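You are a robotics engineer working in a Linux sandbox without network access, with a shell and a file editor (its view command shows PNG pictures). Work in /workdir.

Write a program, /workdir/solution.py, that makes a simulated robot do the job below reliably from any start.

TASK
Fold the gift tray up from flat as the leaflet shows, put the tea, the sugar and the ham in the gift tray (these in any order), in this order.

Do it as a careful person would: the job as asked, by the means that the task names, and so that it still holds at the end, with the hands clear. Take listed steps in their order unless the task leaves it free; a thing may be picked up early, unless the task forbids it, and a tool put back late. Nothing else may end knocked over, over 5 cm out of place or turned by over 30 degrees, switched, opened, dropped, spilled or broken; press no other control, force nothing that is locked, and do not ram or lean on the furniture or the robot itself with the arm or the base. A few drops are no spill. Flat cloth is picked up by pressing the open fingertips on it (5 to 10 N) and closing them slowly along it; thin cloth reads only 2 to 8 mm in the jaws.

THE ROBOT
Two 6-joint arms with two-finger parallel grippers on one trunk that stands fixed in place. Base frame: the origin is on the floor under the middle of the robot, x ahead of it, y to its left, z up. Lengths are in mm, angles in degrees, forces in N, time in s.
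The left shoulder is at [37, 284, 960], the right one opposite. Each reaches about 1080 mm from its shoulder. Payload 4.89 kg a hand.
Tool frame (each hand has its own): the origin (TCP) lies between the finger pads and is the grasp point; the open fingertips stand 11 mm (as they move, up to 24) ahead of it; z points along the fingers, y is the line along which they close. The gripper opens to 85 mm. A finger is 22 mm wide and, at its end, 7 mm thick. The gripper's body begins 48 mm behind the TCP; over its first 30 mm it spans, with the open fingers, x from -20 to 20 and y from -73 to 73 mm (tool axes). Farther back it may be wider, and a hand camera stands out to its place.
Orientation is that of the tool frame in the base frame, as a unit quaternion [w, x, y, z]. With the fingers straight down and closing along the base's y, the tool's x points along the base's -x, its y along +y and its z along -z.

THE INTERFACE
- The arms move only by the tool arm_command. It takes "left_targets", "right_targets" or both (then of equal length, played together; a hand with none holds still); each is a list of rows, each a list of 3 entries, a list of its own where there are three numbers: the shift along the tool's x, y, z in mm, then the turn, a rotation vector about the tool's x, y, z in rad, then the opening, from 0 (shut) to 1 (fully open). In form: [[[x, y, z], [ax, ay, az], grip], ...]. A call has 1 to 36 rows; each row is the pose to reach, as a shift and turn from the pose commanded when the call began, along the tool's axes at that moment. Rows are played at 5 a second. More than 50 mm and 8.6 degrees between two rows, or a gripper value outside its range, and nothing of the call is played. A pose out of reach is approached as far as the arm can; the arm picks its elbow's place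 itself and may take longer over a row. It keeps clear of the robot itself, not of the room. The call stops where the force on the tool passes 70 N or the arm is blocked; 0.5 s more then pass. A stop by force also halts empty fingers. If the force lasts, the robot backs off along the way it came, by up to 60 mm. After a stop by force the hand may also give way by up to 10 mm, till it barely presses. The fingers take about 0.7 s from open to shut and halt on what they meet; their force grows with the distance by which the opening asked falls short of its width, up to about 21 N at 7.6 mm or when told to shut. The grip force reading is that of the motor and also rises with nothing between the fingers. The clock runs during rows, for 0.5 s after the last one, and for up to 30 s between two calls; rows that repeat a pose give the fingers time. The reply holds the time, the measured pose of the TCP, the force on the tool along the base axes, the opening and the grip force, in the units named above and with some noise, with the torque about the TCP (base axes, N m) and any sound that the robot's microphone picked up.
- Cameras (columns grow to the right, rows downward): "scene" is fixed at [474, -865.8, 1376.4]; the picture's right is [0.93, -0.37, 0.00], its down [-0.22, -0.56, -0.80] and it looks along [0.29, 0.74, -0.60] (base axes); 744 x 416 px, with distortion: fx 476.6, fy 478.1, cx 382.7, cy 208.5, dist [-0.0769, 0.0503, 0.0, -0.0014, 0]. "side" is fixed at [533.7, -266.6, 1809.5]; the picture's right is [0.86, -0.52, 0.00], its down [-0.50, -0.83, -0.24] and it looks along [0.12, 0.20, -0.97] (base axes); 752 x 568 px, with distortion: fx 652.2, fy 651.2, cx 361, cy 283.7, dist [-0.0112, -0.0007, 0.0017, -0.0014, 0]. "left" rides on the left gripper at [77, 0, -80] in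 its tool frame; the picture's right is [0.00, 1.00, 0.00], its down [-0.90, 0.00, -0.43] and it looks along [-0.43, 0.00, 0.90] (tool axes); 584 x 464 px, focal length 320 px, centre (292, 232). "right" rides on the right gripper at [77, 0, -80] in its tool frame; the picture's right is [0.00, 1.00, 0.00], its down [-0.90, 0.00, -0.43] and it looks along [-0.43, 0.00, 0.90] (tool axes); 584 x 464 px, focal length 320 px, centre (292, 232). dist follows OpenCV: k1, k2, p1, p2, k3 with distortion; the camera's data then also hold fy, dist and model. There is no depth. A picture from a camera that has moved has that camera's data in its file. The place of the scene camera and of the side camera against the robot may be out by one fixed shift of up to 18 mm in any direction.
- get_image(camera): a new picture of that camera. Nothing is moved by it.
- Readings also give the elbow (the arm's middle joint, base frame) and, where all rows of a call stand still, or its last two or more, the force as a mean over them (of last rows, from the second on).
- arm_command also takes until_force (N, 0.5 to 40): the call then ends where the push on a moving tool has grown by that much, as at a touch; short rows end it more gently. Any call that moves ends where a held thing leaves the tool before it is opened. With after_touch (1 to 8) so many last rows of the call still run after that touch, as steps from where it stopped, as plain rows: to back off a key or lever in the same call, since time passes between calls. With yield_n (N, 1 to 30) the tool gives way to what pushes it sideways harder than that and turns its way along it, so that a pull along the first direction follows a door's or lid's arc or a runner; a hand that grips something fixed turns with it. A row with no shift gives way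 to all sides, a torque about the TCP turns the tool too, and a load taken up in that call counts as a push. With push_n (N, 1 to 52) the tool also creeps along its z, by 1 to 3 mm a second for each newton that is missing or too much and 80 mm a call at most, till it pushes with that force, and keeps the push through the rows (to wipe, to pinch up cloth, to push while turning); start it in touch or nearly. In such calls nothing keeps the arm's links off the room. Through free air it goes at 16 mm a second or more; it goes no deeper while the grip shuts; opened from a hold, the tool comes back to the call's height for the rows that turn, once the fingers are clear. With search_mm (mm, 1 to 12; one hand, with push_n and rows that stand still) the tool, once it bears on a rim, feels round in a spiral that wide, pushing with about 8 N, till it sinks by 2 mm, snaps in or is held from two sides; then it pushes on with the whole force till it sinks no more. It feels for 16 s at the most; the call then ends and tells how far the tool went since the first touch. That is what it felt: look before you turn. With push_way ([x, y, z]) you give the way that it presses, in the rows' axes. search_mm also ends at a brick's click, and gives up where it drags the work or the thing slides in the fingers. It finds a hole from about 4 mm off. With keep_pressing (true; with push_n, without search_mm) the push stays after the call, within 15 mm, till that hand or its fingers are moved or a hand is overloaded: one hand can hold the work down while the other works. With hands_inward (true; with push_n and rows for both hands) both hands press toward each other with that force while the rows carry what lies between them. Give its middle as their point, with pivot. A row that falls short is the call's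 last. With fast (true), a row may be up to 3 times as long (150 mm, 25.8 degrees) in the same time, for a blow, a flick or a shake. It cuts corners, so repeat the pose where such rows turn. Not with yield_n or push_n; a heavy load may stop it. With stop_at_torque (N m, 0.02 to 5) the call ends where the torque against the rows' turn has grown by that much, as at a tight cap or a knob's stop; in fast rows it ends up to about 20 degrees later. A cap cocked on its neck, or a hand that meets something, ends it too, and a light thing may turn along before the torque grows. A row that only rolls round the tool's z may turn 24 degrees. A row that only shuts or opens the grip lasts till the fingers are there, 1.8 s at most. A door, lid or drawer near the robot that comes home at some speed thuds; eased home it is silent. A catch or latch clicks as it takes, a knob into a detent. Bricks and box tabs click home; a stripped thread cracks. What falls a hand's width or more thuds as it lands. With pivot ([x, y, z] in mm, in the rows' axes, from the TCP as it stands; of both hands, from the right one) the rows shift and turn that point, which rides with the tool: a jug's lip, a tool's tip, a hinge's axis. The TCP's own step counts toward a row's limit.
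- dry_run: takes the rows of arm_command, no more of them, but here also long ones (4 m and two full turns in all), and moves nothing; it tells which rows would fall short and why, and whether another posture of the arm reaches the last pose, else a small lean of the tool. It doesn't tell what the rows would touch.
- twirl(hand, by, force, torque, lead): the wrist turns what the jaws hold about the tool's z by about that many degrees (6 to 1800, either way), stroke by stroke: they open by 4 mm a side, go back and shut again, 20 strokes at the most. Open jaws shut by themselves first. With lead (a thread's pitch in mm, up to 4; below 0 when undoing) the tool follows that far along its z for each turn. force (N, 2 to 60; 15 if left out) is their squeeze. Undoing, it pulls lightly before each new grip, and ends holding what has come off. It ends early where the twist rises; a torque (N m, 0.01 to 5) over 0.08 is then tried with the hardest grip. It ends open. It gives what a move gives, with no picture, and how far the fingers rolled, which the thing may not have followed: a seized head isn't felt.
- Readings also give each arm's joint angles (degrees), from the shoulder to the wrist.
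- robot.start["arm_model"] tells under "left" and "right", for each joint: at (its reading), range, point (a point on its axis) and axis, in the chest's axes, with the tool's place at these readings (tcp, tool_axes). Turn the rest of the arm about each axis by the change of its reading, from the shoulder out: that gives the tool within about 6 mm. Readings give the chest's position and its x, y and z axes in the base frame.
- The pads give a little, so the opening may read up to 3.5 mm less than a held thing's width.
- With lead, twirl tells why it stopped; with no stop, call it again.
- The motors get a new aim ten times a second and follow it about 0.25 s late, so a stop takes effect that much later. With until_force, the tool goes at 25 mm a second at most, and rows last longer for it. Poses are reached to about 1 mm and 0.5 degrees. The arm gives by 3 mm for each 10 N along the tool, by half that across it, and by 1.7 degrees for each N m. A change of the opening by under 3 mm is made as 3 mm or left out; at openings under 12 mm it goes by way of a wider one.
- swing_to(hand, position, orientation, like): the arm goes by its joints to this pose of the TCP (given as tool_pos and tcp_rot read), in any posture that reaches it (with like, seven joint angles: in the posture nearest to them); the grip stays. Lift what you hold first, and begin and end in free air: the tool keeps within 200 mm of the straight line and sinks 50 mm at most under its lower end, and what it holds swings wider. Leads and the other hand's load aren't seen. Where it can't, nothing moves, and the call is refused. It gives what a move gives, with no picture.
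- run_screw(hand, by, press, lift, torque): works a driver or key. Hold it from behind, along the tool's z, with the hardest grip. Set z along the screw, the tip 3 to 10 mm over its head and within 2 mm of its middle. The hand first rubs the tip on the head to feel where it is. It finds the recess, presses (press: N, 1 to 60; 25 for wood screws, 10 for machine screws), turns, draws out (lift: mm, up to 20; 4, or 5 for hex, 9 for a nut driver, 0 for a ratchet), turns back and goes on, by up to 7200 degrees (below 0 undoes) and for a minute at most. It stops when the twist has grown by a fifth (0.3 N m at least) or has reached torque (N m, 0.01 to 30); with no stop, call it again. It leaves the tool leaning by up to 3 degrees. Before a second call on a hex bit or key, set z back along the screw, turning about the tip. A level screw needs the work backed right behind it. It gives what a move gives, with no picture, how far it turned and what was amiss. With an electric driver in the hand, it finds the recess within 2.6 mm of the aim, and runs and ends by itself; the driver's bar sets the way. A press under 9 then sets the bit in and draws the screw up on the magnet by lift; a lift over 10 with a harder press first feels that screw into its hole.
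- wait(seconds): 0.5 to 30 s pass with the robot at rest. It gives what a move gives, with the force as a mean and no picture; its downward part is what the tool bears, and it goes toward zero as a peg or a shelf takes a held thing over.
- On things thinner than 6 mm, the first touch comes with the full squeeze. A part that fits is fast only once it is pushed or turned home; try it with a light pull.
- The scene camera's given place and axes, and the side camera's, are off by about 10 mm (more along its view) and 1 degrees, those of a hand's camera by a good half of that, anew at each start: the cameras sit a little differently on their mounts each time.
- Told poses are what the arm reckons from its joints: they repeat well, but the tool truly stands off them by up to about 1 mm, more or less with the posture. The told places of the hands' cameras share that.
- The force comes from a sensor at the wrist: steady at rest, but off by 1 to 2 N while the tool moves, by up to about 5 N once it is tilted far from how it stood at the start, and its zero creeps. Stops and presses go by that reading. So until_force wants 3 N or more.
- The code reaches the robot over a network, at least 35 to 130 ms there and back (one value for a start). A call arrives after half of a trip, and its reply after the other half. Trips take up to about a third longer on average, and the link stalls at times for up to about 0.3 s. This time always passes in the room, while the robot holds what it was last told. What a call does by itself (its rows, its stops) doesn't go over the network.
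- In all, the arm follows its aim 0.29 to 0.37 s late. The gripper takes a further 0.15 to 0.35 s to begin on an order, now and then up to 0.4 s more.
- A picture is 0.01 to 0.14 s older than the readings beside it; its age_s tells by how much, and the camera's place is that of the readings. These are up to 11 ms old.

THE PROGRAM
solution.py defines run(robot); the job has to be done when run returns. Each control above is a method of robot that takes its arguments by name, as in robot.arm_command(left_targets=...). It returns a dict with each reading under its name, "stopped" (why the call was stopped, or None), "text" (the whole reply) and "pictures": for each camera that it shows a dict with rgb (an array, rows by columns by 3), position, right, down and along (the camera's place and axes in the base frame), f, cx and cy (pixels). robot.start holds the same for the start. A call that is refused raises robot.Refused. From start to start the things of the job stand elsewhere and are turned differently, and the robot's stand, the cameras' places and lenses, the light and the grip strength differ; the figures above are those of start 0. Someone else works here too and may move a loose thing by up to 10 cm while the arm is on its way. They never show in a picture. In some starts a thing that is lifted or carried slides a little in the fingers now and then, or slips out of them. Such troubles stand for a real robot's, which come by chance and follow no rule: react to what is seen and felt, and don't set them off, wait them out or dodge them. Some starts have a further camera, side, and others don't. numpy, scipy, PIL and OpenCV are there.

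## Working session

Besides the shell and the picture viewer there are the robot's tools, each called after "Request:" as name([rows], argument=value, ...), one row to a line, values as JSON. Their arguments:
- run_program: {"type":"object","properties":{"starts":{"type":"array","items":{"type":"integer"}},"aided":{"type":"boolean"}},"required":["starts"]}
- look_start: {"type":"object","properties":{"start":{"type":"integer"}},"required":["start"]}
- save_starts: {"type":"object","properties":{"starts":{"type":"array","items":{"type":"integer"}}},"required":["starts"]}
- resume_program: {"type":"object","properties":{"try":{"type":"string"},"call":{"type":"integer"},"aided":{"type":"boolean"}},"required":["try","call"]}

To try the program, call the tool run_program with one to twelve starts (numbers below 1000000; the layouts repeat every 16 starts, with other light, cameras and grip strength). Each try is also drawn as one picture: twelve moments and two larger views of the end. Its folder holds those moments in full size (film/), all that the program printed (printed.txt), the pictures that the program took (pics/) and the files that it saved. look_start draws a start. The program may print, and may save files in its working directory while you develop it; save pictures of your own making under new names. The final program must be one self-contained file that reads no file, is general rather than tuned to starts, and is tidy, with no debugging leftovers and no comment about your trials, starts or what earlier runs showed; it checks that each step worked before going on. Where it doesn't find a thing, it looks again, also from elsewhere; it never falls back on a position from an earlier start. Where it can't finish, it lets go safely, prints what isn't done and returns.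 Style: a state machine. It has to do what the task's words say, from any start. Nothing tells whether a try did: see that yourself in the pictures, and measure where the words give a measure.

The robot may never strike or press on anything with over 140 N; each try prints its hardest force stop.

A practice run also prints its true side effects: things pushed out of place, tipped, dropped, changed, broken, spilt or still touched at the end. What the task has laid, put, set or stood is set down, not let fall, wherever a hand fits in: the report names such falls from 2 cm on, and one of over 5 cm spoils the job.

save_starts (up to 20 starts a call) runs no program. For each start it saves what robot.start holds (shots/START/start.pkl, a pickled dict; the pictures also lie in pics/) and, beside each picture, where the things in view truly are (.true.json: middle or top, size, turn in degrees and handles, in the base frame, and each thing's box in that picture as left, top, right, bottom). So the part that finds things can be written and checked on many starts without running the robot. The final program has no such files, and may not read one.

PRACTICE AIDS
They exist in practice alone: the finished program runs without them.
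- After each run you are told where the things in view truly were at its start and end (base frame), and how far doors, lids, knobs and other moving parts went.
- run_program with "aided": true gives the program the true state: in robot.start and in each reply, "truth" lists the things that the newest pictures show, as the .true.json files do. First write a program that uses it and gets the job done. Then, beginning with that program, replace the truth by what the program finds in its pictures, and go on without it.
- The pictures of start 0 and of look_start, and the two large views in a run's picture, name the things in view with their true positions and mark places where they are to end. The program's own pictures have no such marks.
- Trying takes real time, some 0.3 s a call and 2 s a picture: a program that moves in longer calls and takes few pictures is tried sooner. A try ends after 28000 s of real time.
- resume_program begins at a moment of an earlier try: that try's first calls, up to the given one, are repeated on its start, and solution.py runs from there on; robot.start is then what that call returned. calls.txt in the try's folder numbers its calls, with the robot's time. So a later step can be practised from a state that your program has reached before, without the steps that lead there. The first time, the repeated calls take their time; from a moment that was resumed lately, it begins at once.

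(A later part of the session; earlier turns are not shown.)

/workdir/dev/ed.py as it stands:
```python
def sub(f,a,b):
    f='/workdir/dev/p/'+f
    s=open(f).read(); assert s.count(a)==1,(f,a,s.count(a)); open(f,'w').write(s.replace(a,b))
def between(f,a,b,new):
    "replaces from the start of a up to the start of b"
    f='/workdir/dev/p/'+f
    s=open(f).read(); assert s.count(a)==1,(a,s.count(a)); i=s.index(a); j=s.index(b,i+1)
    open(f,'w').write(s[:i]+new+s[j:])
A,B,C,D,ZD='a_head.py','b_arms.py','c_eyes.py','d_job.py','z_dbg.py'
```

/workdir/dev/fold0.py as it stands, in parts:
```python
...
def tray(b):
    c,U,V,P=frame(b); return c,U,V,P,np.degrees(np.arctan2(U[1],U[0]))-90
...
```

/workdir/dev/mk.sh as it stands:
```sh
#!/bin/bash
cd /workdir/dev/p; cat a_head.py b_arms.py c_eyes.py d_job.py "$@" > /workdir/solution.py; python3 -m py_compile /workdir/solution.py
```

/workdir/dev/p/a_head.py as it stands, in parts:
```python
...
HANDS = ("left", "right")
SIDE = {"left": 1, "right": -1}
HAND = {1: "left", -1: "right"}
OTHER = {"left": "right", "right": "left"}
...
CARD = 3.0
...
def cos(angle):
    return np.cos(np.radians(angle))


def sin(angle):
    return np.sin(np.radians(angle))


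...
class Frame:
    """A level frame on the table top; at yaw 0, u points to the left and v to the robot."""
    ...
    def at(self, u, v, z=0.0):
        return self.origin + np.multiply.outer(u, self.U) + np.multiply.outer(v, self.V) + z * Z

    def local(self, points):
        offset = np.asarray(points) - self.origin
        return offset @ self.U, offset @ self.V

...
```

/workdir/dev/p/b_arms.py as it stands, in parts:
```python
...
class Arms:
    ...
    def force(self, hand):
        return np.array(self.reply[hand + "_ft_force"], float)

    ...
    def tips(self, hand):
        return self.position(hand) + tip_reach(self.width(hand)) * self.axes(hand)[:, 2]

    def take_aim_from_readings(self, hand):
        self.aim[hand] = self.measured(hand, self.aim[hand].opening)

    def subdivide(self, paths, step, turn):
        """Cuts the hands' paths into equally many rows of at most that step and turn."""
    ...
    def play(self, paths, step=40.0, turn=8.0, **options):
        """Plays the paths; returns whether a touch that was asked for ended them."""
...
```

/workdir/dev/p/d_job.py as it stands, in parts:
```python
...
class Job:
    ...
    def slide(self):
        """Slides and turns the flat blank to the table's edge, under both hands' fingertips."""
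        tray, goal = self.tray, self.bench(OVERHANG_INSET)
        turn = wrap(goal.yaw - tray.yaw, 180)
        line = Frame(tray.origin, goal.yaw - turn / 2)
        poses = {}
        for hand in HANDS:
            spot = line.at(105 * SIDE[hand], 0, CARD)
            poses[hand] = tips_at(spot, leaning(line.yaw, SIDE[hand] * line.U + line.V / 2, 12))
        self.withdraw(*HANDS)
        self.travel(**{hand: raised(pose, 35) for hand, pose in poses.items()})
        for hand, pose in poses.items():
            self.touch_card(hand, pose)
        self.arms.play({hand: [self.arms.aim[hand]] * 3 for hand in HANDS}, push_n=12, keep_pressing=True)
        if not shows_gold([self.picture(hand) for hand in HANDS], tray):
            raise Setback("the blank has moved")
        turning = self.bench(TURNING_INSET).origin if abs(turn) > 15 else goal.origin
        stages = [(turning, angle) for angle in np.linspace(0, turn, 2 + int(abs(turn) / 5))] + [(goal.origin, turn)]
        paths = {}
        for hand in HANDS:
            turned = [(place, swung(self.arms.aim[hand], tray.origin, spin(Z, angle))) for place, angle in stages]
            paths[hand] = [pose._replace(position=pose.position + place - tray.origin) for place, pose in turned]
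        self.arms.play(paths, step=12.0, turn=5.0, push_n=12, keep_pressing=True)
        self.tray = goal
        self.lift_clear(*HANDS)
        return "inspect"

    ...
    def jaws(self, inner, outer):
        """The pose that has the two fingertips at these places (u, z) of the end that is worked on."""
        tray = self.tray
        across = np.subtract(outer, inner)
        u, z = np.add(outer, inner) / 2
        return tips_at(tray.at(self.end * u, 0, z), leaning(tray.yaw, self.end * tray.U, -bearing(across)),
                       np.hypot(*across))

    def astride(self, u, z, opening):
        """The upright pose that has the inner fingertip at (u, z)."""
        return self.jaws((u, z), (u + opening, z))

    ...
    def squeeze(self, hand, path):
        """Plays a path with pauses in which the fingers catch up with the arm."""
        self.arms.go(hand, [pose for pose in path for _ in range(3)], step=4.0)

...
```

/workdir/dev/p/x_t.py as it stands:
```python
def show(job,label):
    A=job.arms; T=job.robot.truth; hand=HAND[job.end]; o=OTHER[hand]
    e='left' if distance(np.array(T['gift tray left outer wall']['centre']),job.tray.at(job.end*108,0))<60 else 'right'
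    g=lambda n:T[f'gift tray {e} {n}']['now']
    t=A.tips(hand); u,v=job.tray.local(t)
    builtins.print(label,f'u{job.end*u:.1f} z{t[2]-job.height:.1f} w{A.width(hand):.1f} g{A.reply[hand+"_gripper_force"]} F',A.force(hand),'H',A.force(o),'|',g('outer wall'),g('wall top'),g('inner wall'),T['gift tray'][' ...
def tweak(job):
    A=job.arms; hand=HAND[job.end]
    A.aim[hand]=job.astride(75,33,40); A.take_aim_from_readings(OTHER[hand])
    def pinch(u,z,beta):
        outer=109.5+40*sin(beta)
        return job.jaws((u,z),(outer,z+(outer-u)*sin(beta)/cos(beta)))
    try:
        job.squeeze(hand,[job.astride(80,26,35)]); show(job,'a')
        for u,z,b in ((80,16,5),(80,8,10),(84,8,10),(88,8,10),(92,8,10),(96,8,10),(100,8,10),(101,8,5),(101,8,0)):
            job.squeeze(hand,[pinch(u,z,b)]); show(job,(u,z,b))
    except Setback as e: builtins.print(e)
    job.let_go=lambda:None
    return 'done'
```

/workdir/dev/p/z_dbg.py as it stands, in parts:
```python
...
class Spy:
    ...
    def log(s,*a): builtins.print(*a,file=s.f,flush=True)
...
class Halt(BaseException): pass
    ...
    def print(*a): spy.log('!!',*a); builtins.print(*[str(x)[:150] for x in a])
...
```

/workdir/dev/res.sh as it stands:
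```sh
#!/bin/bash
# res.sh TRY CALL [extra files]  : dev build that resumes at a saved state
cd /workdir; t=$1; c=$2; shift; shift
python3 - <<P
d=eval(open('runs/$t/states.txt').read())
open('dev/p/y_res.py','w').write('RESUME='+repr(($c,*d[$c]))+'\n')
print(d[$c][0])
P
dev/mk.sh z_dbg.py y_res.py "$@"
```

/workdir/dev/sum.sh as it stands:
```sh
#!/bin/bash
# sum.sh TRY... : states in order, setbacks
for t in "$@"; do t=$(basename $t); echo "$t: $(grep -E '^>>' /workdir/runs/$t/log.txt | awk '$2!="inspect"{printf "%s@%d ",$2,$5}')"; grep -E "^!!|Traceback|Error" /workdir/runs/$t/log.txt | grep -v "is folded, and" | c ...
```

```bash
cd /workdir; cat dev/lg.sh; for t in runs/0{24,28,29,30,31,32,33,34,35}_*; do [ -f $t/log.txt ] && awk -v T=$(basename $t) '/^>>/{s=$2} /force on the tool|blocked|passed 70|70 N/{ if ($0 !~ /stops so far: [0-9]+, the hardest at 70 N w/ || $0 ~ /stopped in row [0-9]+ \([a-z]+ hand\): (the force|force)/) print T, s, substr($0,1,230)}' $t/log.txt | head -4; done; sed -n 71p runs/034_start25/calls.txt | cut -c1-300; grep " 71 t118" runs/034_start25/log.txt
```

```text
#!/bin/bash
# lg.sh TRY FROM TO : calls of a try, short
awk -v a=$2 -v b=$3 '$1>=a && $1<=b' /workdir/runs/$1/log.txt | grep -E "^    [0-9]" | sed -E 's/stopped in row ([0-9]+) \([a-z]+ hand\): the force on the tool changed by as much as was asked; the ?c?/TOUCH\1/; s/stopped in row ([0-9]+) \(([lr])[a-z]+ hand\): the force on the tool passed its limit at ([0-9]+) N \(the read[a-z]*/FORCE\1\2\3/; s/stopped in row ([0-9]+) \(([lr])[a-z]+ hand\): the held thing left the tool; the commanded pose [a-z ]*/LEFT\1\2 /;s/stops so far: [0-9]+, the hardest at [0-9]+ N//; s/ (until_force|push_n)=/ f/; s/ +/ /g' | cut -c1-${4:-210}
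028_start1 calibrate     15 t23 r14 [ 600.8 -137.7  766.9] F[0.1 0.4 0.7] w0.0 until_force=4.0 stopped in row 8 (right hand): the force on the tool changed by as much as was asked; the  w 0 0 |l e 0 0 o 0 -0 -0 |r e 0 0 o 0 -0 -0 | 600 -141 741 174.0 
028_start1 slide     109 t166 l13 [524.6 -61.8 767.1] F[-0.4  0.7  2.1] w0.0 until_force=4.0 stopped in row 13 (left hand): the force on the tool changed by as much as was asked; the  w 0 0 |l e 0 0 o 0 -0 -0 |r e 0 0 o 0 -0 -0 | 600 -141 741 174.
028_start1 slide     110 t170 r13 [ 672.5 -223.2  767.9] F[ 0.2 -0.2  1.5] w0.0 until_force=4.0 stopped in row 12 (right hand): the force on the tool changed by as much as was asked; the w -0 0 |l e 0 0 o 0 -0 -0 |r e 0 0 o 0 -0 -0 | 600 -141 741 
028_start1 clear     131 t210 l13 [630.  314.9 766.8] F[0.5 0.  1.1] w50.0 until_force=3.5 stopped in row 13 (left hand): the force on the tool changed by as much as was asked; the  w 0 -0 |l e 0 0 o 0 -0 0 |r e 0 0 o 0 -0 -0 | 523 -2 742 112.0 
028_start10 calibrate     13 t19 r14 [ 794.2 -124.2  766.7] F[ 0.3 -0.1  0.9] w0.0 until_force=4.0 stopped in row 12 (right hand): the force on the tool changed by as much as was asked; the w -0 -0 |l e 0 0 o 0 -0 0 |r e 0 0 o 0 -0 -0 | 795 -123 741 -1
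028_start10 slide     50 t73 l13 [837.  -19.1 767.7] F[-0.6  0.5  1.1] w0.0 until_force=4.0 stopped in row 12 (left hand): the force on the tool changed by as much as was asked; the  w -0 0 |l e 0 0 o 0 -0 -0 |r e 0 -0 o 0 -0 -0 | 795 -123 741 -138
028_start10 slide     51 t76 r13 [ 750.1 -220.9  767.5] F[0.2 0.4 0.8] w0.0 until_force=4.0 stopped in row 13 (right hand): the force on the tool changed by as much as was asked; the w -0 0 |l e 0 0 o 0 -0 -0 |r e 0 -0 o 0 -0 -0 | 795 -123 741 -138
028_start10 slide     64 t105 l13 [615.  107.8 767.9] F[-0.9  0.1  0.5] w0.0 until_force=4.0 stopped in row 12 (left hand): the force on the tool changed by as much as was asked; the  w 0 0 |l e 0 0 o 0 -0 0 |r e 0 0 o 0 -0 -0 | 609 -2 741 -100.0 
028_start12 calibrate     13 t17 l14 [560.1  29.5 766.8] F[ 0.1 -0.1  0.9] w0.0 until_force=4.0 stopped in row 10 (left hand): the force on the tool changed by as much as was asked; the  w 0 -0 |l e 0 0 o 0 -0 0 |r e 0 0 o 0 -0 -0 | 563 30 741 131.0 
028_start12 slide     47 t66 l13 [524.2 132.7 767.7] F[ 0.2 -0.2  1.7] w0.0 until_force=4.0 stopped in row 12 (left hand): the force on the tool changed by as much as was asked; the  w -0 -0 |l e 0 0 o 0 -0 -0 |r e -0 0 o 0 -0 -0 | 563 30 741 131.0
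028_start12 slide     48 t69 r13 [599.2 -72.9 767.3] F[0.8 0.3 1.1] w0.0 until_force=4.0 stopped in row 12 (right hand): the force on the tool changed by as much as was asked; the w -0 -0 |l e 0 0 o 0 -0 -0 |r e -0 0 o 0 -0 -0 | 563 30 741 131.0 
028_start12 slide     58 t90 l13 [487.  110.8 767.9] F[ 0.4 -0.8  1.7] w0.0 until_force=4.0 stopped in row 12 (left hand): the force on the tool changed by as much as was asked; the  w 0 0 |l e 0 0 o 0 -0 -0 |r e 0 0 o 0 0 -0 | 500 3 741 102.0 
028_start8 calibrate     13 t15 r14 [ 825.4 -195.9  767. ] F[-0.1 -0.6  1.2] w0.0 until_force=4.0 stopped in row 14 (right hand): the force on the tool changed by as much as was asked; the w -0 -0 |l e 0 0 o 0 -0 -0 |r e 0 0 o 0 -0 0 | 822 -199 741 -1
028_start8 clear     58 t86 l13 [839.7 300.2 766.6] F[ 0.1  0.1 -0.2] w50.3 until_force=3.5 stopped in row 13 (left hand): the force on the tool changed by as much as was asked; the  w -0 -0 |l e 0 -0 o 0 -0 -0 |r e -0 -0 o 0 -0 -0 | 822 -199 741 
028_start8 clear     74 t114 r13 [ 644.1 -464.7  765.1] F[ 0.1 -0.7  0.9] w60.5 until_force=3.5 stopped in row 13 (right hand): the force on the tool changed by as much as was asked; the w -0 -0 |l e 0 -0 o 0 -0 -0 |r e -0 -0 o 0 -0 -0 | 822 -199 
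028_start8 slide     82 t131 l13 [833.5 -89.7 767.9] F[0.2 0.9 1.2] w0.0 until_force=4.0 stopped in row 12 (left hand): the force on the tool changed by as much as was asked; the  w -0 -0 |l e 0 0 o 0 -0 -0 |r e 0 -0 o 0 -0 -0 | 822 -199 741 -102.
029_start12      69 t110 r21 [507.5 -55.8 766.7] F[ 0.2 -0.1  1.8] w0.0 until_force=4.0 stopped in row 20 (right hand): the force on the tool changed by as much as was asked; the w 0 0 |l e 0 0 o 0 -0 -0 |r e 0 0 o 0 0 -0 | 497 1 741 93.0 
031_start12 calibrate     14 t22 l8 [560.   29.6 766.8] F[ 0.6 -0.4  0.6] w0.0 until_force=4.0 stopped in row 3 (left hand): the force on the tool changed by as much as was asked; the c w -0 -0 |l e 0 -0 o 0 -0 0 |r e -0 0 o 0 -0 -0 | 563 30 741 131.0 
031_start12 slide     47 t85 l13 [524.2 131.9 767.8] F[ 0.6 -0.2  1.4] w0.0 until_force=4.0 stopped in row 13 (left hand): the force on the tool changed by as much as was asked; the  w -0 -0 |l e -0 -0 o -0 -0 -0 |r e 0 0 o 0 -0 -0 | 563 30 741 131
031_start12 slide     48 t88 r13 [599.4 -73.5 767.5] F[0.7 0.1 1.4] w0.0 until_force=4.0 stopped in row 12 (right hand): the force on the tool changed by as much as was asked; the w -0 -0 |l e 0 -0 o 0 0 0 |r e 0 0 o 0 -0 -0 | 563 30 741 131.0 
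031_start12 slide     61 t114 l13 [485.3 111.1 767.8] F[ 0.1 -0.5  1.5] w0.0 until_force=4.0 stopped in row 12 (left hand): the force on the tool changed by as much as was asked; the  w 0 0 |l e 0 0 o 0 0 0 |r e 0 0 o 0 -0 -0 | 500 4 741 104.0 
031_start15 calibrate     13 t21 r15 [ 562.5 -111.9  767. ] F[0.2 0.8 1.1] w0.0 until_force=4.0 stopped in row 15 (right hand): the force on the tool changed by as much as was asked; the w -0 -0 |l e 0 0 o 0 -0 0 |r e 0 -0 o 0 -0 -0 | 560 -103 741 -137
031_start15 slide     46 t84 l13 [600.6  -2.3 768.6] F[-0.4  0.2  0.9] w0.0 until_force=4.0 stopped in row 12 (left hand): the force on the tool changed by as much as was asked; the  w -0 0 |l e 0 0 o 0 -0 -0 |r e 0 -0 o -0 -0 -0 | 560 -103 741 -13
031_start15 slide     47 t87 r13 [ 514.7 -204.   767.9] F[0.7 0.5 2.1] w0.0 until_force=4.0 stopped in row 12 (right hand): the force on the tool changed by as much as was asked; the w -0 0 |l e 0 0 o 0 -0 -0 |r e 0 0 o 0 -0 -0 | 560 -103 741 -137.
031_start15 slide     61 t116 l13 [518.   97.5 768.4] F[ 0.2 -0.7  1.5] w0.0 until_force=4.0 stopped in row 12 (left hand): the force on the tool changed by as much as was asked; the  w 0 0 |l e 0 0 o 0 -0 0 |r e 0 0 o 0 -0 -0 | 514 -10 741 -98.0 
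033_start12 slide     47 t85 l13 [524.  131.7 767.5] F[-0.2 -0.2  1.9] w0.0 until_force=4.0 stopped in row 13 (left hand): the force on the tool changed by as much as was asked; the  w -0 -0 |l e -0 -0 o -0 -0 -0 |r e -0 0 o 0 -0 -0 | 563 30 741 13
033_start12 slide     48 t88 r13 [599.5 -74.  767.3] F[1.  0.  1.3] w0.0 until_force=4.0 stopped in row 12 (right hand): the force on the tool changed by as much as was asked; the w -0 -0 |l e 0 -0 o 0 0 0 |r e -0 0 o 0 -0 -0 | 563 30 741 131.0 
034_start16 calibrate     13 t23 r15 [750.6 -58.8 767. ] F[ 0.3 -0.3  1.1] w0.0 until_force=4.0 stopped in row 15 (right hand): the force on the tool changed by as much as was asked; the w -0 -0 |l e 0 -0 o 0 -0 -0 |r e -0 0 o 0 -0 0 | 741 -61 741 -134
034_start16 slide     45 t83 l13 [780.4  40.1 767.5] F[-0.1 -0.1  2.4] w0.0 until_force=4.0 stopped in row 13 (left hand): the force on the tool changed by as much as was asked; the  w -0 0 |l e 0 0 o 0 -0 -0 |r e -0 -0 o -0 -0 -0 | 741 -61 741 -13
034_start16 slide     46 t86 r13 [ 698.7 -161.6  767.9] F[-0.2  0.1  2.1] w0.0 until_force=4.0 stopped in row 13 (right hand): the force on the tool changed by as much as was asked; the w -0 0 |l e 0 0 o 0 -0 -0 |r e 0 0 o 0 0 0 | 741 -61 741 -134.
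034_start16 slide     60 t110 l13 [663.8 103.6 767.4] F[-0.3  0.1  1.9] w0.0 until_force=4.0 stopped in row 12 (left hand): the force on the tool changed by as much as was asked; the  w 0 0 |l e 0 0 o 0 -0 0 |r e 0 0 o 0 0 -0 | 653 -4 741 -103.0 
034_start18 calibrate     14 t22 r8 [804.5 -55.5 767.1] F[-1.2  0.3  1.2] w0.0 until_force=4.0 stopped in row 3 (right hand): the force on the tool changed by as much as was asked; the  w 0 0 |l e 0 0 o 0 -0 0 |r e 0 0 o 0 -0 -0 | 803 -60 741 113.0 
034_start18 slide     53 t94 l13 [778.2  45.4 766.7] F[-0.5 -0.3  1.8] w0.0 until_force=4.0 stopped in row 13 (left hand): the force on the tool changed by as much as was asked; the  w 0 0 |l e 0 0 o 0 -0 -0 |r e 0 0 o 0 -0 -0 | 803 -60 741 113.0 
034_start18 slide     54 t97 r13 [ 821.8 -170.5  768. ] F[0.4 1.3 1.9] w0.0 until_force=4.0 stopped in row 13 (right hand): the force on the tool changed by as much as was asked; the w 0 0 |l e 0 0 o 0 -0 0 |r e 0 0 o 0 -0 -0 | 803 -60 741 113.0 
034_start18 slide     66 t120 l13 [652.2 100.4 767. ] F[-0.4 -0.2  1.2] w0.0 until_force=4.0 stopped in row 13 (left hand): the force on the tool changed by as much as was asked; the  w 0 0 |l e 0 0 o 0 0 0 |r e 0 0 o 0 0 0 | 661 -7 741 96.0 
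034_start19 calibrate     14 t21 l8 [561.3  45.1 767.2] F[-0.5 -0.6  1.7] w0.0 until_force=4.0 stopped in row 3 (left hand): the force on the tool changed by as much as was asked; the c w -0 -0 |l e 0 -0 o 0 -0 0 |r e 0 0 o 0 -0 -0 | 566 41 741 59.0 
034_start19 slide     50 t82 l13 [591.7 145.5 767.9] F[ 0.6 -0.9  1.5] w0.0 until_force=4.0 stopped in row 12 (left hand): the force on the tool changed by as much as was asked; the  w 0 -0 |l e 0 0 o 0 -0 -0 |r e 0 0 o 0 -0 -0 | 566 41 741 59.0 
034_start19 slide     51 t85 r13 [533.1 -65.7 767.5] F[0.5 0.1 0.9] w0.0 until_force=4.0 stopped in row 13 (right hand): the force on the tool changed by as much as was asked; the w -0 -0 |l e 0 0 o 0 -0 -0 |r e 0 0 o 0 -0 -0 | 566 41 741 59.0 
034_start19 slide     63 t106 l13 [508.4 115.4 768.3] F[ 0.2 -0.1  0.7] w0.0 until_force=4.0 stopped in row 12 (left hand): the force on the tool changed by as much as was asked; the  w 0 0 |l e 0 0 o -0 0 0 |r e 0 0 o 0 0 0 | 503 5 742 81.0 
034_start20 calibrate     11 t17 r15 [665.6  -6.8 766.6] F[ 0.  -0.3  1.2] w0.0 until_force=4.0 stopped in row 15 (right hand): the force on the tool changed by as much as was asked; the w 0 -0 |l e 0 0 o 0 -0 -0 |r e 0 0 o 0 -0 0 | 665 -2 741 91.0 
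034_start20 clear     51 t86 r13 [ 691.9 -315.4  764.3] F[-0.1 -0.2  1.4] w60.1 until_force=3.5 stopped in row 13 (right hand): the force on the tool changed by as much as was asked; the w 0 -0 |l e 0 0 o 0 -0 -0 |r e 0 0 o 0 -0 -0 | 665 -2 741 91.
034_start20 slide     59 t103 l13 [662.3 108.4 768.3] F[ 0.2 -0.2  0.5] w0.0 until_force=4.0 stopped in row 12 (left hand): the force on the tool changed by as much as was asked; the  w 0 -0 |l e 0 0 o 0 -0 -0 |r e 0 0 o 0 0 -0 | 665 -2 741 91.0 
034_start20 slide     60 t106 r13 [ 664.1 -110.4  767.8] F[0.  0.3 2.3] w0.0 until_force=4.0 stopped in row 12 (right hand): the force on the tool changed by as much as was asked; the w 0 -0 |l e 0 0 o 0 -0 -0 |r e 0 0 o -0 0 -0 | 665 -2 741 91.0 
034_start22 calibrate     14 t21 r8 [821.4 -87.3 766.5] F[ 0.7 -0.4  2. ] w0.0 until_force=4.0 stopped in row 8 (right hand): the force on the tool changed by as much as was asked; the  w -0 0 |l e 0 0 o 0 -0 -0 |r e 0 0 o 0 -0 0 | 827 -89 741 -108.0 
034_start22 clear     59 t97 l13 [719.9 314.7 765.7] F[-0.3 -0.2  0.4] w50.0 until_force=3.5 stopped in row 13 (left hand): the force on the tool changed by as much as was asked; the  w -0 -0 |l e 0 0 o 0 -0 -0 |r e 0 0 o 0 -0 -0 | 827 -89 741 -108
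034_start22 slide     70 t118 l13 [840.8  19.1 768.3] F[-0.2 -0.6  1.3] w0.0 until_force=4.0 stopped in row 12 (left hand): the force on the tool changed by as much as was asked; the  w -0 0 |l e 0 0 o 0 -0 -0 |r e 0 0 o 0 -0 -0 | 827 -89 741 -108.
034_start22 slide     71 t122 r13 [ 808.  -196.9  767.3] F[0.4 0.2 1.2] w0.0 until_force=4.0 stopped in row 12 (right hand): the force on the tool changed by as much as was asked; the w -0 0 |l e 0 0 o 0 -0 -0 |r e 0 0 o 0 0 0 | 827 -89 741 -108.0 
034_start25 calibrate     14 t23 l8 [728.9  44.6 767. ] F[0.4 0.3 1.5] w0.0 until_force=4.0 stopped in row 7 (left hand): the force on the tool changed by as much as was asked; the c w -0 -0 |l e 0 0 o 0 -0 -0 |r e 0 0 o 0 -0 0 | 739 50 741 -50.0 
034_start25 clear     58 t95 r13 [ 705.1 -254.8  765.4] F[0.  0.1 0.7] w60.0 until_force=3.5 stopped in row 13 (right hand): the force on the tool changed by as much as was asked; the w -0 -0 |l e 0 -0 o 0 -0 -0 |r e 0 0 o 0 -0 -0 | 739 50 741 -50.
034_start25 slide     66 t111 l13 [700.3 153.8 767.9] F[ 1.2 -0.1  0.8] w0.0 until_force=4.0 stopped in row 12 (left hand): the force on the tool changed by as much as was asked; the  w -0 -0 |l e 0 0 o 0 -0 -0 |r e 0 -0 o -0 -0 -0 | 739 50 741 -50
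034_start25 slide     67 t114 r13 [776.2 -52.4 768.1] F[-0.5 -0.2  1. ] w0.0 until_force=4.0 stopped in row 12 (right hand): the force on the tool changed by as much as was asked; the w -0 -0 |l e 0 0 o 0 -0 -0 |r e 0 0 o 0 -0 0 | 739 50 741 -50.0 
035_start18 roll     232 t530 r21 [697.7 -54.7 767.2] F[ 0.3 -0.6  2.9] w0.0 until_force=4.0 stopped in row 21 (right hand): the force on the tool changed by as much as was asked; the w 90 90 |l e 88 92 o 45 1 1 |r e 89 89 o 46 1 1 | 691 1 741 -90
035_start18 roll     244 t564 l10 [691.6 109.8 788.1] F[-0.3 -1.   1.4] w22.8 stopped in row 3 (right hand): the force on the tool passed its limit at 70 N (the reading w 90 90 |l e 90 90 o 89 98 58 |r e 89 89 o 45 1 1 | 692 10 741 -90.0 
035_start18 roll !! Setback at the step 'roll': stopped in row 3 (right hand): the force on the tool passed its limit at 70 N (the readings are from after the stop); the commanded pose is now the measured one
035_start18 roll     266 t612 r21 [696.3 -55.8 767.3] F[1.  0.4 2.6] w0.0 until_force=4.0 stopped in row 21 (right hand): the force on the tool changed by as much as was asked; the w 90 90 |l e 88 89 o 48 58 25 |r e 88 88 o 45 1 1 | 690 1 741 -90.
71 118.0 s arm_command
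    71 t118 l17 [645.4 163.5 768.4] F[ 1.1 -0.1 -0.7] w0.0 r17 [697.  -46.5 768.7] F[-0.8 -0.3  0.2] w0.0 push_n=12 stopped in row 10 (left hand): the force on the tool passed its limit at 70 N (the reading stops so far: 1, the hardest at 70 N w 0 0 |l e 0 0 o 0 0 0 |r e 0 0 o 0 -0 -0 | 679 56 741 -54.0 
```

```bash
cd /workdir; dev/sum.sh 034_start25 | cut -c1-400; python3 - <<'P'
import re
for t in ['034_start16','034_start18','034_start19','034_start20','034_start22','034_start25','031_start12','031_start15']:
    L=open(f'/workdir/runs/{t}/log.txt').read().splitlines()
    s=None
    for l in L:
        if l.startswith('>>'): s=l.split()[1]
        elif s=='slide' and 'push_n' in l:
            print(t[4:],re.sub(r' +',' ',l.split('push_n')[0])[:150],'|',l.split('|')[-1])
P
```

```text
034_start25: survey@0 calibrate@6 clear@46 slide@63 slide@78 slide@91 long_wall@104 carry@127 long_wall@136 ears@160 ears@182 carry@202 outer_wall@210 carry@227 outer_wall@235 carry@253 roll@261 roll@286 roll@309 roll@330 roll@353 roll@376 
!! Setback at the step 'slide': stopped in row 10 (left hand): the force on the tool passed its limit at 70 N (the readings are from after the stop); the commanded pose i
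!! Setback at the step 'roll': stopped in row 3 (left hand): the held thing left the tool; the commanded pose is now the measured one
!! Setback at the step 'roll': the end wall hasn't stayed rolled
!! Setback at the step 'roll': the end wall hasn't stayed rolled
!! Setback at the step 'roll': the end wall hasn't stayed rolled
!! Setback at the step 'roll': the end wall hasn't stayed rolled
!! Giving up at the step 'roll'.
!! Not done: the gift tray isn't fully folded.
!! Not done: the tea isn't in the gift tray.
!! Not done: the ham isn't in the gift tray.
!! Not done: the sugar isn't in the gift tray.
start16  47 t88 l3 [780.6 40. 766.9] F[-3.3 3.1 10.5] w0.0 r3 [ 699. -161.4 767.1] F[-4.1 -1. 11.3] w0.0  |  741 -61 741 -134.0 
start16  50 t93 l19 [608.5 98.1 767. ] F[ 5.7 1.2 18.1] w0.0 r19 [ 688.2 -102.4 767.4] F[ 3.7 -2. 7.8] w0.0  |  655 -4 741 -103.0 
start16  62 t114 l3 [664. 103.7 767. ] F[-2.6 3.5 11. ] w0.0 r3 [ 639.4 -113.1 767.3] F[-4.2 -4.2 9.9] w0.0  |  653 -4 741 -103.0 
start16  65 t116 l5 [637.2 106.4 766.6] F[ 4.6 3. 14.5] w0.0 r5 [ 656.4 -108.6 767.4] F[-4.8 -1.1 8.9] w0.0  |  650 -1 741 -94.0 
start18  55 t98 l3 [778.2 45.3 766.3] F[-3.1 2.7 10.8] w0.0 r3 [ 822.5 -170.4 767.1] F[-1.8 -2.4 9. ] w0.0  |  803 -60 741 113.0 
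start18  58 t104 l20 [668.5 107. 766.3] F[ 3.5 1.1 11.1] w0.0 r20 [ 624.7 -107.5 767.1] F[ 6.8 0. 16.8] w0.0  |  663 -7 741 96.0 
start18  68 t124 l3 [652.6 100.2 766.3] F[-3.6 2.9 11.2] w0.0 r3 [ 664. -117.1 767.3] F[-2.3 -2.4 10.6] w0.0  |  661 -7 741 96.0 
start18  71 t126 l5 [648.3 107.6 766.2] F[-5.8 0. 11.9] w0.0 r5 [ 639.7 -107.9 767.3] F[ 3.4 -0.6 11.7] w0.0  |  650 -1 741 92.0 
start19  52 t87 l3 [591.7 145.3 767.4] F[-1.8 2.3 11.7] w0.0 r3 [533. -65.6 766.9] F[-1.5 -1.1 11.3] w0.0  |  566 41 741 59.0 
start19  55 t90 l15 [467.8 102.9 767.3] F[ 6.9 2.5 17.2] w0.0 r15 [ 526.8 -106.6 767.4] F[ 2.9 -1.7 8.3] w0.0  |  505 5 741 81.0 
start19  65 t110 l3 [508.9 115.1 767.4] F[-1.8 3. 9.8] w0.0 r3 [ 491.7 -103.8 766.7] F[-1.6 -3.8 11.8] w0.0  |  503 5 741 81.0 
start19  68 t112 l4 [489.8 108.7 767.4] F[ 4.6 2.7 12.2] w0.0 r4 [ 501.8 -108.5 766.8] F[-5.5 -0.6 11.5] w0.0  |  501 2 741 87.0 
start20  61 t107 l3 [662.7 107.8 767.5] F[-4.6 3.4 12.6] w0.0 r3 [ 664.2 -110.5 767.1] F[-3. -4.4 11.6] w0.0  |  665 -2 741 91.0 
start20  64 t111 l16 [499.8 109.5 767.5] F[ 5. 3. 13.] w0.0 r16 [ 498.5 -109. 767.2] F[ 6. -4.7 15.6] w0.0  |  507 -2 741 89.0 
start20  76 t133 l3 [506.3 109.3 767.4] F[-3.2 2.9 10.6] w0.0 r3 [ 505. -108.4 767.3] F[-1.9 -0.7 9.9] w0.0  |  506 -1 741 89.0 
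start20  79 t134 l3 [499.3 109. 767.6] F[ 5.4 3.7 11.4] w0.0 r3 [ 498.6 -109. 766.7] F[ 1.4 -5. 12.7] w0.0  |  500 -1 741 89.0 
start22  72 t123 l3 [841.1 18.8 767.1] F[-3.3 3.1 12.4] w0.0 r3 [ 807.9 -197. 766.9] F[-2.6 -2.2 11.1] w0.0  |  827 -89 741 -108.0 
start22  75 t128 l21 [633.6 106.2 766.9] F[ 6.8 -0.6 16.5] w0.0 r21 [ 664.8 -108.1 766.8] F[ 4.4 -1.1 10.2] w0.0  |  670 -3 741 -93.0 
start22  87 t149 l3 [667.4 106.2 767.5] F[-4. 4.1 11.1] w0.0 r3 [ 662.3 -112. 766.8] F[-2.8 -4. 9.8] w0.0  |  668 -3 741 -93.0 
start22  90 t151 l4 [648.2 108.6 767.2] F[ 6.3 2.8 12.5] w0.0 r4 [ 647.4 -109.5 766.8] F[-1.2 -4.4 12.7] w0.0  |  652 0 741 -92.0 
start25  68 t115 l3 [701. 153.3 767. ] F[-0.8 1.1 9.6] w0.0 r3 [776.2 -52. 767.2] F[-3.6 -4.5 11.5] w0.0  |  739 50 741 -50.0 
start25  71 t118 l17 [645.4 163.5 768.4] F[ 1.1 -0.1 -0.7] w0.0 r17 [697. -46.5 768.7] F[-0.8 -0.3 0.2] w0.0  |  679 56 741 -54.0 
start25  83 t140 l3 [645.8 161.9 767.2] F[-1.4 3.5 11.1] w0.0 r3 [712.5 -46.4 767.4] F[-3.9 -5.1 11.4] w0.0  |  680 56 741 -54.0 
start25  86 t143 l11 [687.3 164. 767.6] F[5.3 0.7 8.6] w0.0 r11 [616.2 -41.2 767.2] F[ 4.8 -2.2 17.1] w0.0  |  650 61 741 -79.0 
start25  96 t162 l3 [635.8 171.3 767.1] F[-2.2 3. 11. ] w0.0 r3 [657. -46.2 767.2] F[-4.2 -5.3 12.3] w0.0  |  648 61 741 -79.0 
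start25  99 t164 l5 [660. 167.8 767.3] F[-3. 1.5 8.6] w0.0 r5 [639. -48.5 767.3] F[ 3.3 -2.2 11.8] w0.0  |  651 59 741 -88.0 
start12  49 t90 l3 [524.4 132.1 766.4] F[-2.2 2.7 10.3] w0.0 r3 [599.6 -73.4 766.6] F[-2.8 -4.5 11.7] w0.0  |  563 30 741 131.0 
start12  50 t94 l16 [536.4 103.1 767.4] F[3.6 0.5 6.7] w0.0 r16 [ 459.2 -101.1 766.7] F[ 6.4 -2.4 15.7] w0.0  |  502 4 741 104.0 
start12  63 t119 l3 [485.5 110.8 767. ] F[-2.6 3. 10.9] w0.0 r3 [ 511.4 -105.2 766.8] F[-1.8 -4.2 11.2] w0.0  |  500 4 741 104.0 
start12  64 t121 l5 [506.8 108.1 767.3] F[-4. 0.3 7.1] w0.0 r5 [ 483.6 -107.3 766.1] F[ 5.3 -1.3 14.8] w0.0  |  499 1 741 93.0 
start15  48 t88 l3 [600.8 -2.4 767.8] F[-3.5 4. 12.3] w0.0 r3 [ 515.1 -204. 766.7] F[-0.8 -2.8 11. ] w0.0  |  560 -103 741 -137.0 
start15  49 t94 l22 [457.1 98.4 767.6] F[ 6. 1.4 17. ] w0.0 r22 [ 541.5 -101.4 767.6] F[ 4.6 -1.3 10. ] w0.0  |  516 -10 741 -98.0 
start15  63 t120 l3 [518.4 96.9 767.8] F[-2.8 1.9 11.9] w0.0 r3 [ 504.3 -121. 767.1] F[-3.2 -3.4 10.5] w0.0  |  514 -10 741 -98.0 
start15  64 t122 l5 [491.8 107.7 767.9] F[ 4.4 1.7 12.5] w0.0 r5 [ 502.3 -108.9 767.3] F[-4. -1.6 10. ] w0.0  |  502 2 741 -93.0 
```

```bash
cd /workdir; cat > dev/p/x_t2.py <<'E'
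def tweak(job):
    A=job.arms; play=A.play
    def p2(paths,step=40.0,turn=8.0,**o):
        if 'push_n' in o and step==12.0:
            rows=A.subdivide(paths,step,turn); n=len(rows['left'])
            cuts=[0,7]+list(range(8,n+1))
            for a,b in zip(cuts,cuts[1:]):
                play({h:rows[h][a:b] for h in HANDS},30,8.5,**o)
                T=job.robot.truth['gift tray']; F=Frame(T['centre'],T['yaw']-90)
                builtins.print(b,[(np.array(F.local(A.tips(h))),round(A.tips(h)[2]-job.height,1),A.force(h)) for h in HANDS],T['yaw'])
            raise Halt()
        return play(paths,step,turn,**o)
    A.play=p2
E
dev/res.sh 034_start25 63 x_t2.py
```

```text
slide
```

Request:
resume_program(try="034_start25", call=63, aided=true)

```text
start 25: the program ran to its end; ended at 128 s after 20 calls; force stops 0; side effects: gift is still touched; gift front is still touched; picture: runs/040_start25/film.png
truly, at the start (base frame, mm): gift tray middle [739.0, 50.0, 741.0], turned -50.0 degrees; tea middle [860.0, 376.0, 750.0], turned -16.0 degrees; gift tray inside top [742.0, 52.0, 743.0], turned -50.0 degrees; sugar middle [714.0, -182.0, 750.0], turned -87.0 degrees; ham middle [811.0, -196.0, 751.0], turned -54.0 degrees; gift tray left inner wall middle [611.0, 200.0, 741.0], turned to 0.0 degrees (shut 90.0, open 0.0); gift tray left wall top middle [631.0, 177.0, 741.0], turned to 0.0 degrees (shut 90.0, open 0.0); gift tray right front ear middle [756.0, -113.0, 741.0], turned to 0.0 degrees (shut 90.0, open 0.0); gift tray left outer wall middle [651.0, 153.0, 741.0], turned to 0.0 degrees (shut 90.0, open 0.0); gift tray front wall middle [668.0, -11.0, 741.0], turned to 0.0 degrees (shut 90.0, open 0.0); gift tray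 left front ear middle [581.0, 92.0, 741.0], turned to 0.0 degrees (shut 90.0, open 0.0); gift tray left back ear middle [723.0, 212.0, 741.0], turned to 0.0 degrees (shut 90.0, open 0.0); gift tray right outer wall middle [827.0, -54.0, 741.0], turned to 0.0 degrees (shut 90.0, open 0.0); gift tray right wall top middle [847.0, -77.0, 741.0], turned to 0.0 degrees (shut 90.0, open 0.0); gift tray right inner wall middle [867.0, -101.0, 741.0], turned to 0.0 degrees (shut 90.0, open 0.0); gift tray back wall middle [811.0, 111.0, 741.0], turned to 0.0 degrees (shut 90.0, open 0.0)
truly, at the end (base frame, mm): gift tray middle [658.0, 55.0, 741.0], turned -81.0 degrees; tea middle [860.0, 376.0, 750.0], turned -16.0 degrees; gift tray inside top [662.0, 56.0, 743.0], turned -81.0 degrees; sugar middle [704.0, -255.0, 750.0], turned -87.0 degrees; ham middle [811.0, -196.0, 751.0], turned -54.0 degrees; gift tray right front ear middle [589.0, -93.0, 742.0], turned to 0.0 degrees (shut 90.0, open 0.0); gift tray left back ear middle [728.0, 203.0, 742.0], turned to 0.0 degrees (shut 90.0, open 0.0); gift tray left outer wall middle [636.0, 189.0, 742.0], turned to 0.1 degrees (shut 90.0, open 0.0); gift tray right outer wall middle [681.0, -79.0, 742.0], turned to 0.0 degrees (shut 90.0, open 0.0); gift tray left wall top middle [631.0, 219.0, 742.0], turned to 0.0 degrees (shut 90.0, open 0.0); gift tray front wall middle [565.0, 39.0, 741.0], turned to -0.0 degrees (shut 90.0, open 0.0); gift tray right wall top middle [686.0, -110.0, 742.0], turned to 0.0 degrees (shut 90.0, open 0.0); gift tray left inner wall middle [626.0, 249.0, 742.0], turned to 0.0 degrees (shut 90.0, open 0.0); gift tray back wall middle [751.0, 70.0, 742.0], turned to 0.0 degrees (shut 90.0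, open 0.0); gift tray right inner wall middle [691.0, -140.0, 742.0], turned to -0.0 degrees (shut 90.0, open 0.0); gift tray left front ear middle [545.0, 172.0, 742.0], turned to 0.0 degrees (shut 90.0, open 0.0)
truly, parts that move: gift tray left inner wall turns from 90 (shut) to 0 (open) degrees: 0 at the start, 0 to 0 on the way, 0 at the end; gift tray left wall top turns from 90 (shut) to 0 (open) degrees: 0 at the start, 0 to 0 on the way, 0 at the end; gift tray right front ear turns from 90 (shut) to 0 (open) degrees: 0 at the start, 0 to 0 on the way, 0 at the end; gift tray left outer wall turns from 90 (shut) to 0 (open) degrees: 0 at the start, 0 to 0.1 on the way, 0.1 at the end; gift tray front wall turns from 90 (shut) to 0 (open) degrees: 0 at the start, 0 to 0.2 on the way, -0 at the end; gift tray left front ear turns from 90 (shut) to 0 (open) degrees: 0 at the start, 0 to 0 on the way, 0 at the end; gift tray left back ear turns from 90 (shut) to 0 (open) degrees: 0 at the start, 0 to 0 on the way, 0 at the end; gift tray right outer wall turns from 90 (shut) to 0 (open) degrees: 0 at the start, 0 to 0 on the way, 0 at the end
7 [(array([-101.1,   35. ]), np.float64(3.4), array([-3.4, -5. , 21.5])), (array([ 88.7, -43.8]), np.float64(3.9), array([ 4.6, -0.1, 11.3]))] -51.0
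8 [(array([-102.8,   37.3]), np.float64(3.8), array([-2.7, -6.3, 14.9])), (array([ 89.2, -46.1]), np.float64(3.7), array([ 3.9,  2.3, 11.5]))] -55.0
9 [(array([-103.4,   39.6]), np.float64(3.8), array([-5.2, -1.2, 14.3])), (array([ 89.1, -47.8]), np.float64(3.6), array([ 3.1, -0.1, 12.9]))] -59.0
10 [(array([-102.5,   40. ]), np.float64(3.8), array([-3.2,  0.2, 12.4])), (array([ 89.9, -49.1]), np.float64(3.6), array([ 4.5, -1.6, 12.3]))] -63.0
11 [(array([-100.2,   43.1]), np.float64(3.8), array([-3.6,  2.4, 13.2])), (array([ 88.2, -51.9]), np.float64(3.6), array([ 4.4, -2.8, 12.8]))] -66.0
12 [(array([-99.9,  43.3]), np.float64(3.6), array([-3.6,  2.3, 11.9])), (array([ 86.8, -51.9]), np.float64(3.7), array([ 4. , -5.1, 12.5]))] -70.0
13 [(array([-97.3,  45.9]), np.float64(3.6), array([-2.6,  1. , 11.4])), (array([ 86., -55.]), np.float64(3.8), array([ 3.2, -1.7, 13. ]))] -73.0
14 [(array([-97.6,  46.9]), np.float64(3.5), array([-5.8,  0.8, 14. ])), (array([ 84.7, -55.4]), np.float64(4.2), array([-0.7, -5. , 21.1]))] -77.0
15 [(array([-96.9,  47.2]), np.float64(3.4), array([-3.3,  1. , 11.2])), (array([ 85. , -57.5]), np.float64(4.0), array([ 4.4, -3.8, 12.7]))] -81.0
16 [(array([-96.3,  47.3]), np.float64(3.8), array([ 5.3, -0.5,  9.3])), (array([ 85.6, -58.8]), np.float64(3.8), array([ 4.7, -1.1, 12.8]))] -81.0
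17 [(array([-96.4,  45.8]), np.float64(3.7), array([ 6.2,  2.2, 12.2])), (array([ 85.2, -59.4]), np.float64(4.0), array([ 3.9, -3. , 13.4]))] -81.0
```

```bash
cd /workdir/dev; python3 - <<'P'
from ed import *
sub(D,'''        line = Frame(tray.origin, goal.yaw - turn / 2)
        poses = {}
        for hand in HANDS:
            spot = line.at(105 * SIDE[hand], 0, CARD)
''','''        # The fingertips keep off the slots: they bear on the end flaps, or for a wide turn on the long walls.
        skew, reach = (min(abs(turn) / 2, 15), 122) if abs(turn) < 60 else (45, 105)
        line = Frame(tray.origin, goal.yaw - turn + np.copysign(skew, turn))
        poses = {}
        for hand in HANDS:
            spot = line.at(reach * SIDE[hand], 0, CARD)
''')
P
cd ..; python3 - <<'P'
s=open('/workdir/dev/p/x_t.py').read()
s=s[:s.index('def tweak')]
open('/workdir/dev/p/x_show.py','w').write(s)
open('/workdir/dev/p/x_t.py','w').write('''
def tweak(job):
    A=job.arms; hand=HAND[job.end]
    A.aim[hand]=job.astride(75,33,40); A.take_aim_from_readings(OTHER[hand])
    def pinch(u,z,beta):
        outer=109.5+40*sin(beta)
        return job.jaws((u,z),(outer,z+(outer-u)*sin(beta)/cos(beta)))
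    try:
        for u,z,b in ((80,16,5),(80,10,10),(86,10,10),(92,10,10),(96,10,10),(100,10,10),(101,10,5),(101,10,0)):
            job.squeeze(hand,[pinch(u,z,b)]); show(job,(u,z,b))
        for u,z,w in ((104.5,10,0),(104.5,6,0),(98,6,13),(90,10,30)):
            job.squeeze(hand,[job.astride(u,z,w)]); show(job,(u,z,w))
    except Setback as e: builtins.print(e)
    builtins.print(A.clicks)
    job.let_go=lambda:None
    return 'done'
''')
P
dev/res.sh 039_start25 286 x_show.py x_t.py
```

```text
roll
```

Request:
resume_program(try="039_start25", call=297, aided=true)

```text
start 25: the program ran to its end; ended at 659 s after 13 calls; force stops 0; side effects: gift is still touched; picture: runs/041_start25/film.png
truly, at the start (base frame, mm): gift tray middle [739.0, 50.0, 741.0], turned -50.0 degrees; tea middle [860.0, 376.0, 750.0], turned -16.0 degrees; gift tray inside top [742.0, 52.0, 743.0], turned -50.0 degrees; sugar middle [714.0, -182.0, 750.0], turned -87.0 degrees; ham middle [811.0, -196.0, 751.0], turned -54.0 degrees; gift tray left inner wall middle [611.0, 200.0, 741.0], turned to 0.0 degrees (shut 90.0, open 0.0); gift tray left wall top middle [631.0, 177.0, 741.0], turned to 0.0 degrees (shut 90.0, open 0.0); gift tray right front ear middle [756.0, -113.0, 741.0], turned to 0.0 degrees (shut 90.0, open 0.0); gift tray left outer wall middle [651.0, 153.0, 741.0], turned to 0.0 degrees (shut 90.0, open 0.0); gift tray front wall middle [668.0, -11.0, 741.0], turned to 0.0 degrees (shut 90.0, open 0.0); gift tray left front ear middle [581.0, 92.0, 741.0], turned to 0.0 degrees (shut 90.0, open 0.0); gift tray left back ear middle [723.0, 212.0, 741.0], turned to 0.0 degrees (shut 90.0, open 0.0); gift tray right outer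 wall middle [827.0, -54.0, 741.0], turned to 0.0 degrees (shut 90.0, open 0.0); gift tray right wall top middle [847.0, -77.0, 741.0], turned to 0.0 degrees (shut 90.0, open 0.0); gift tray right inner wall middle [867.0, -101.0, 741.0], turned to 0.0 degrees (shut 90.0, open 0.0); gift tray back wall middle [811.0, 111.0, 741.0], turned to 0.0 degrees (shut 90.0, open 0.0)
truly, at the end (base frame, mm): gift tray middle [697.0, 59.0, 741.0], turned 90.0 degrees; tea middle [860.0, 376.0, 750.0], turned -16.0 degrees; gift tray inside top [693.0, 59.0, 743.0], turned 90.0 degrees; sugar middle [704.0, -255.0, 750.0], turned -87.0 degrees; ham middle [811.0, -196.0, 751.0], turned -54.0 degrees; gift tray right inner wall middle [698.0, 160.0, 771.0], turned to 100.5 degrees (shut 90.0, open 0.0); gift tray right outer wall middle [698.0, 167.0, 769.0], turned to 89.6 degrees (shut 90.0, open 0.0); gift tray right wall top middle [698.0, 164.0, 797.0], turned to 78.6 degrees (shut 90.0, open 0.0); gift tray right back ear middle [660.0, 164.0, 768.0], turned to 89.6 degrees (shut 90.0, open 0.0); gift tray right front ear middle [735.0, 164.0, 768.0], turned to 89.6 degrees (shut 90.0, open 0.0); gift tray left front ear middle [734.0, -46.0, 768.0], turned to 89.5 degrees (shut 90.0, open 0.0); gift tray left back ear middle [660.0, -46.0, 768.0], turned to 90.7 degrees (shut 90.0, open 0.0); gift tray left outer wall middle [697.0, -69.0, 761.0], turned to 45.6 degrees (shut 90.0, open 0.0); gift tray front wall middle [764.0, 59.0, 769.0], turned to 89.3 degrees (shut 90.0, open 0.0); gift tray back wall middle [630.0, 59.0, 769.0], turned to 89.4 degrees (shut 90.0, open 0.0); gift tray left wall top middle [697.0, -90.0, 783.0], turned to 1.3 degrees (shut 90.0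, open 0.0)
truly, parts that move: gift tray left inner wall turns from 90 (shut) to 0 (open) degrees: 0 at the start, 0 to 1.3 on the way, 1.3 at the end; gift tray left wall top turns from 90 (shut) to 0 (open) degrees: 0 at the start, 0 to 1.3 on the way, 1.3 at the end; gift tray right front ear turns from 90 (shut) to 0 (open) degrees: 0 at the start, 0 to 89.6 on the way, 89.6 at the end; gift tray left outer wall turns from 90 (shut) to 0 (open) degrees: 0 at the start, 0 to 45.7 on the way, 45.6 at the end; gift tray front wall turns from 90 (shut) to 0 (open) degrees: 0 at the start, 0 to 89.5 on the way, 89.3 at the end; gift tray left front ear turns from 90 (shut) to 0 (open) degrees: 0 at the start, 0 to 89.5 on the way, 89.5 at the end; gift tray left back ear turns from 90 (shut) to 0 (open) degrees: 0 at the start, 0 to 90.7 on the way, 90.7 at the end; gift tray right outer wall turns from 90 (shut) to 0 (open) degrees: 0 at the start, 0 to 90 on the way, 89.6 at the end
(80, 16, 5) u96.7 z18.4 w33.6 g1.0 F [-0.3  0.   1.9] H [-5.9 -2.6 24. ] | 88.5 83.5 69.9 [697.0, 58.0, 741.0] 0
(80, 10, 10) u98.3 z14.1 w38.1 g0.4 F [-1.7 -0.8  0.2] H [-5.7 -2.8 24.3] | 88.2 84.4 72.0 [697.0, 58.0, 741.0] 0
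(86, 10, 10) u101.2 z13.1 w31.2 g0.6 F [-1.2 -0.7 -0.3] H [-5.6 -2.6 24.3] | 88.7 85.1 78.0 [697.0, 58.0, 741.0] 0
(92, 10, 10) u103.2 z12.7 w26.4 g2.2 F [-0.9 -3.8  1. ] H [-4.5 -1.6 24. ] | 88.9 79.9 88.1 [697.0, 58.0, 741.0] 0
(96, 10, 10) u104.6 z13.1 w23.2 g5.7 F [-1.5 -4.8  1. ] H [-4.6 -1.6 23.8] | 89.1 74.3 97.0 [697.0, 58.0, 741.0] 0
(100, 10, 10) u106.2 z13.0 w19.5 g6.1 F [-0.8 -6.7  0.9] H [-4.1 -1.2 23.5] | 89.5 70.2 104.9 [697.0, 59.0, 741.0] 0
(101, 10, 5) u105.9 z12.1 w13.1 g3.4 F [ 2.  -2.7  2.5] H [-4.9 -1.8 26. ] | 89.9 69.4 109.2 [697.0, 59.0, 741.0] 0
(101, 10, 0) u105.2 z10.7 w9.6 g3.6 F [-1.7 -3.   0.8] H [-5.  -2.1 25.9] | 89.8 74.3 105.9 [697.0, 59.0, 741.0] 0
(104.5, 10, 0) u105.1 z10.5 w9.1 g24.9 F [-1.7  1.7  2.8] H [-5.  -1.9 26.3] | 90.0 75.1 105.2 [697.0, 59.0, 741.0] 0
(104.5, 6, 0) u105.1 z10.5 w9.1 g24.5 F [-2.8  1.   8.5] H [-4.  -1.6 25.1] | 90.0 75.5 104.8 [697.0, 59.0, 741.0] 0
(98, 6, 13) u104.9 z10.2 w13.1 g0.0 F [-0.5 -0.4 -0.4] H [-4.6 -1.8 25.7] | 89.6 78.1 101.0 [697.0, 59.0, 741.0] 0
(90, 10, 30) u105.5 z10.5 w30.4 g0.0 F [-0.8 -0.4  0. ] H [-4.8 -1.7 26. ] | 89.6 78.6 100.5 [697.0, 59.0, 741.0] 0
0
The gift tray is folded, and the tea, the sugar and the ham are in it.
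```

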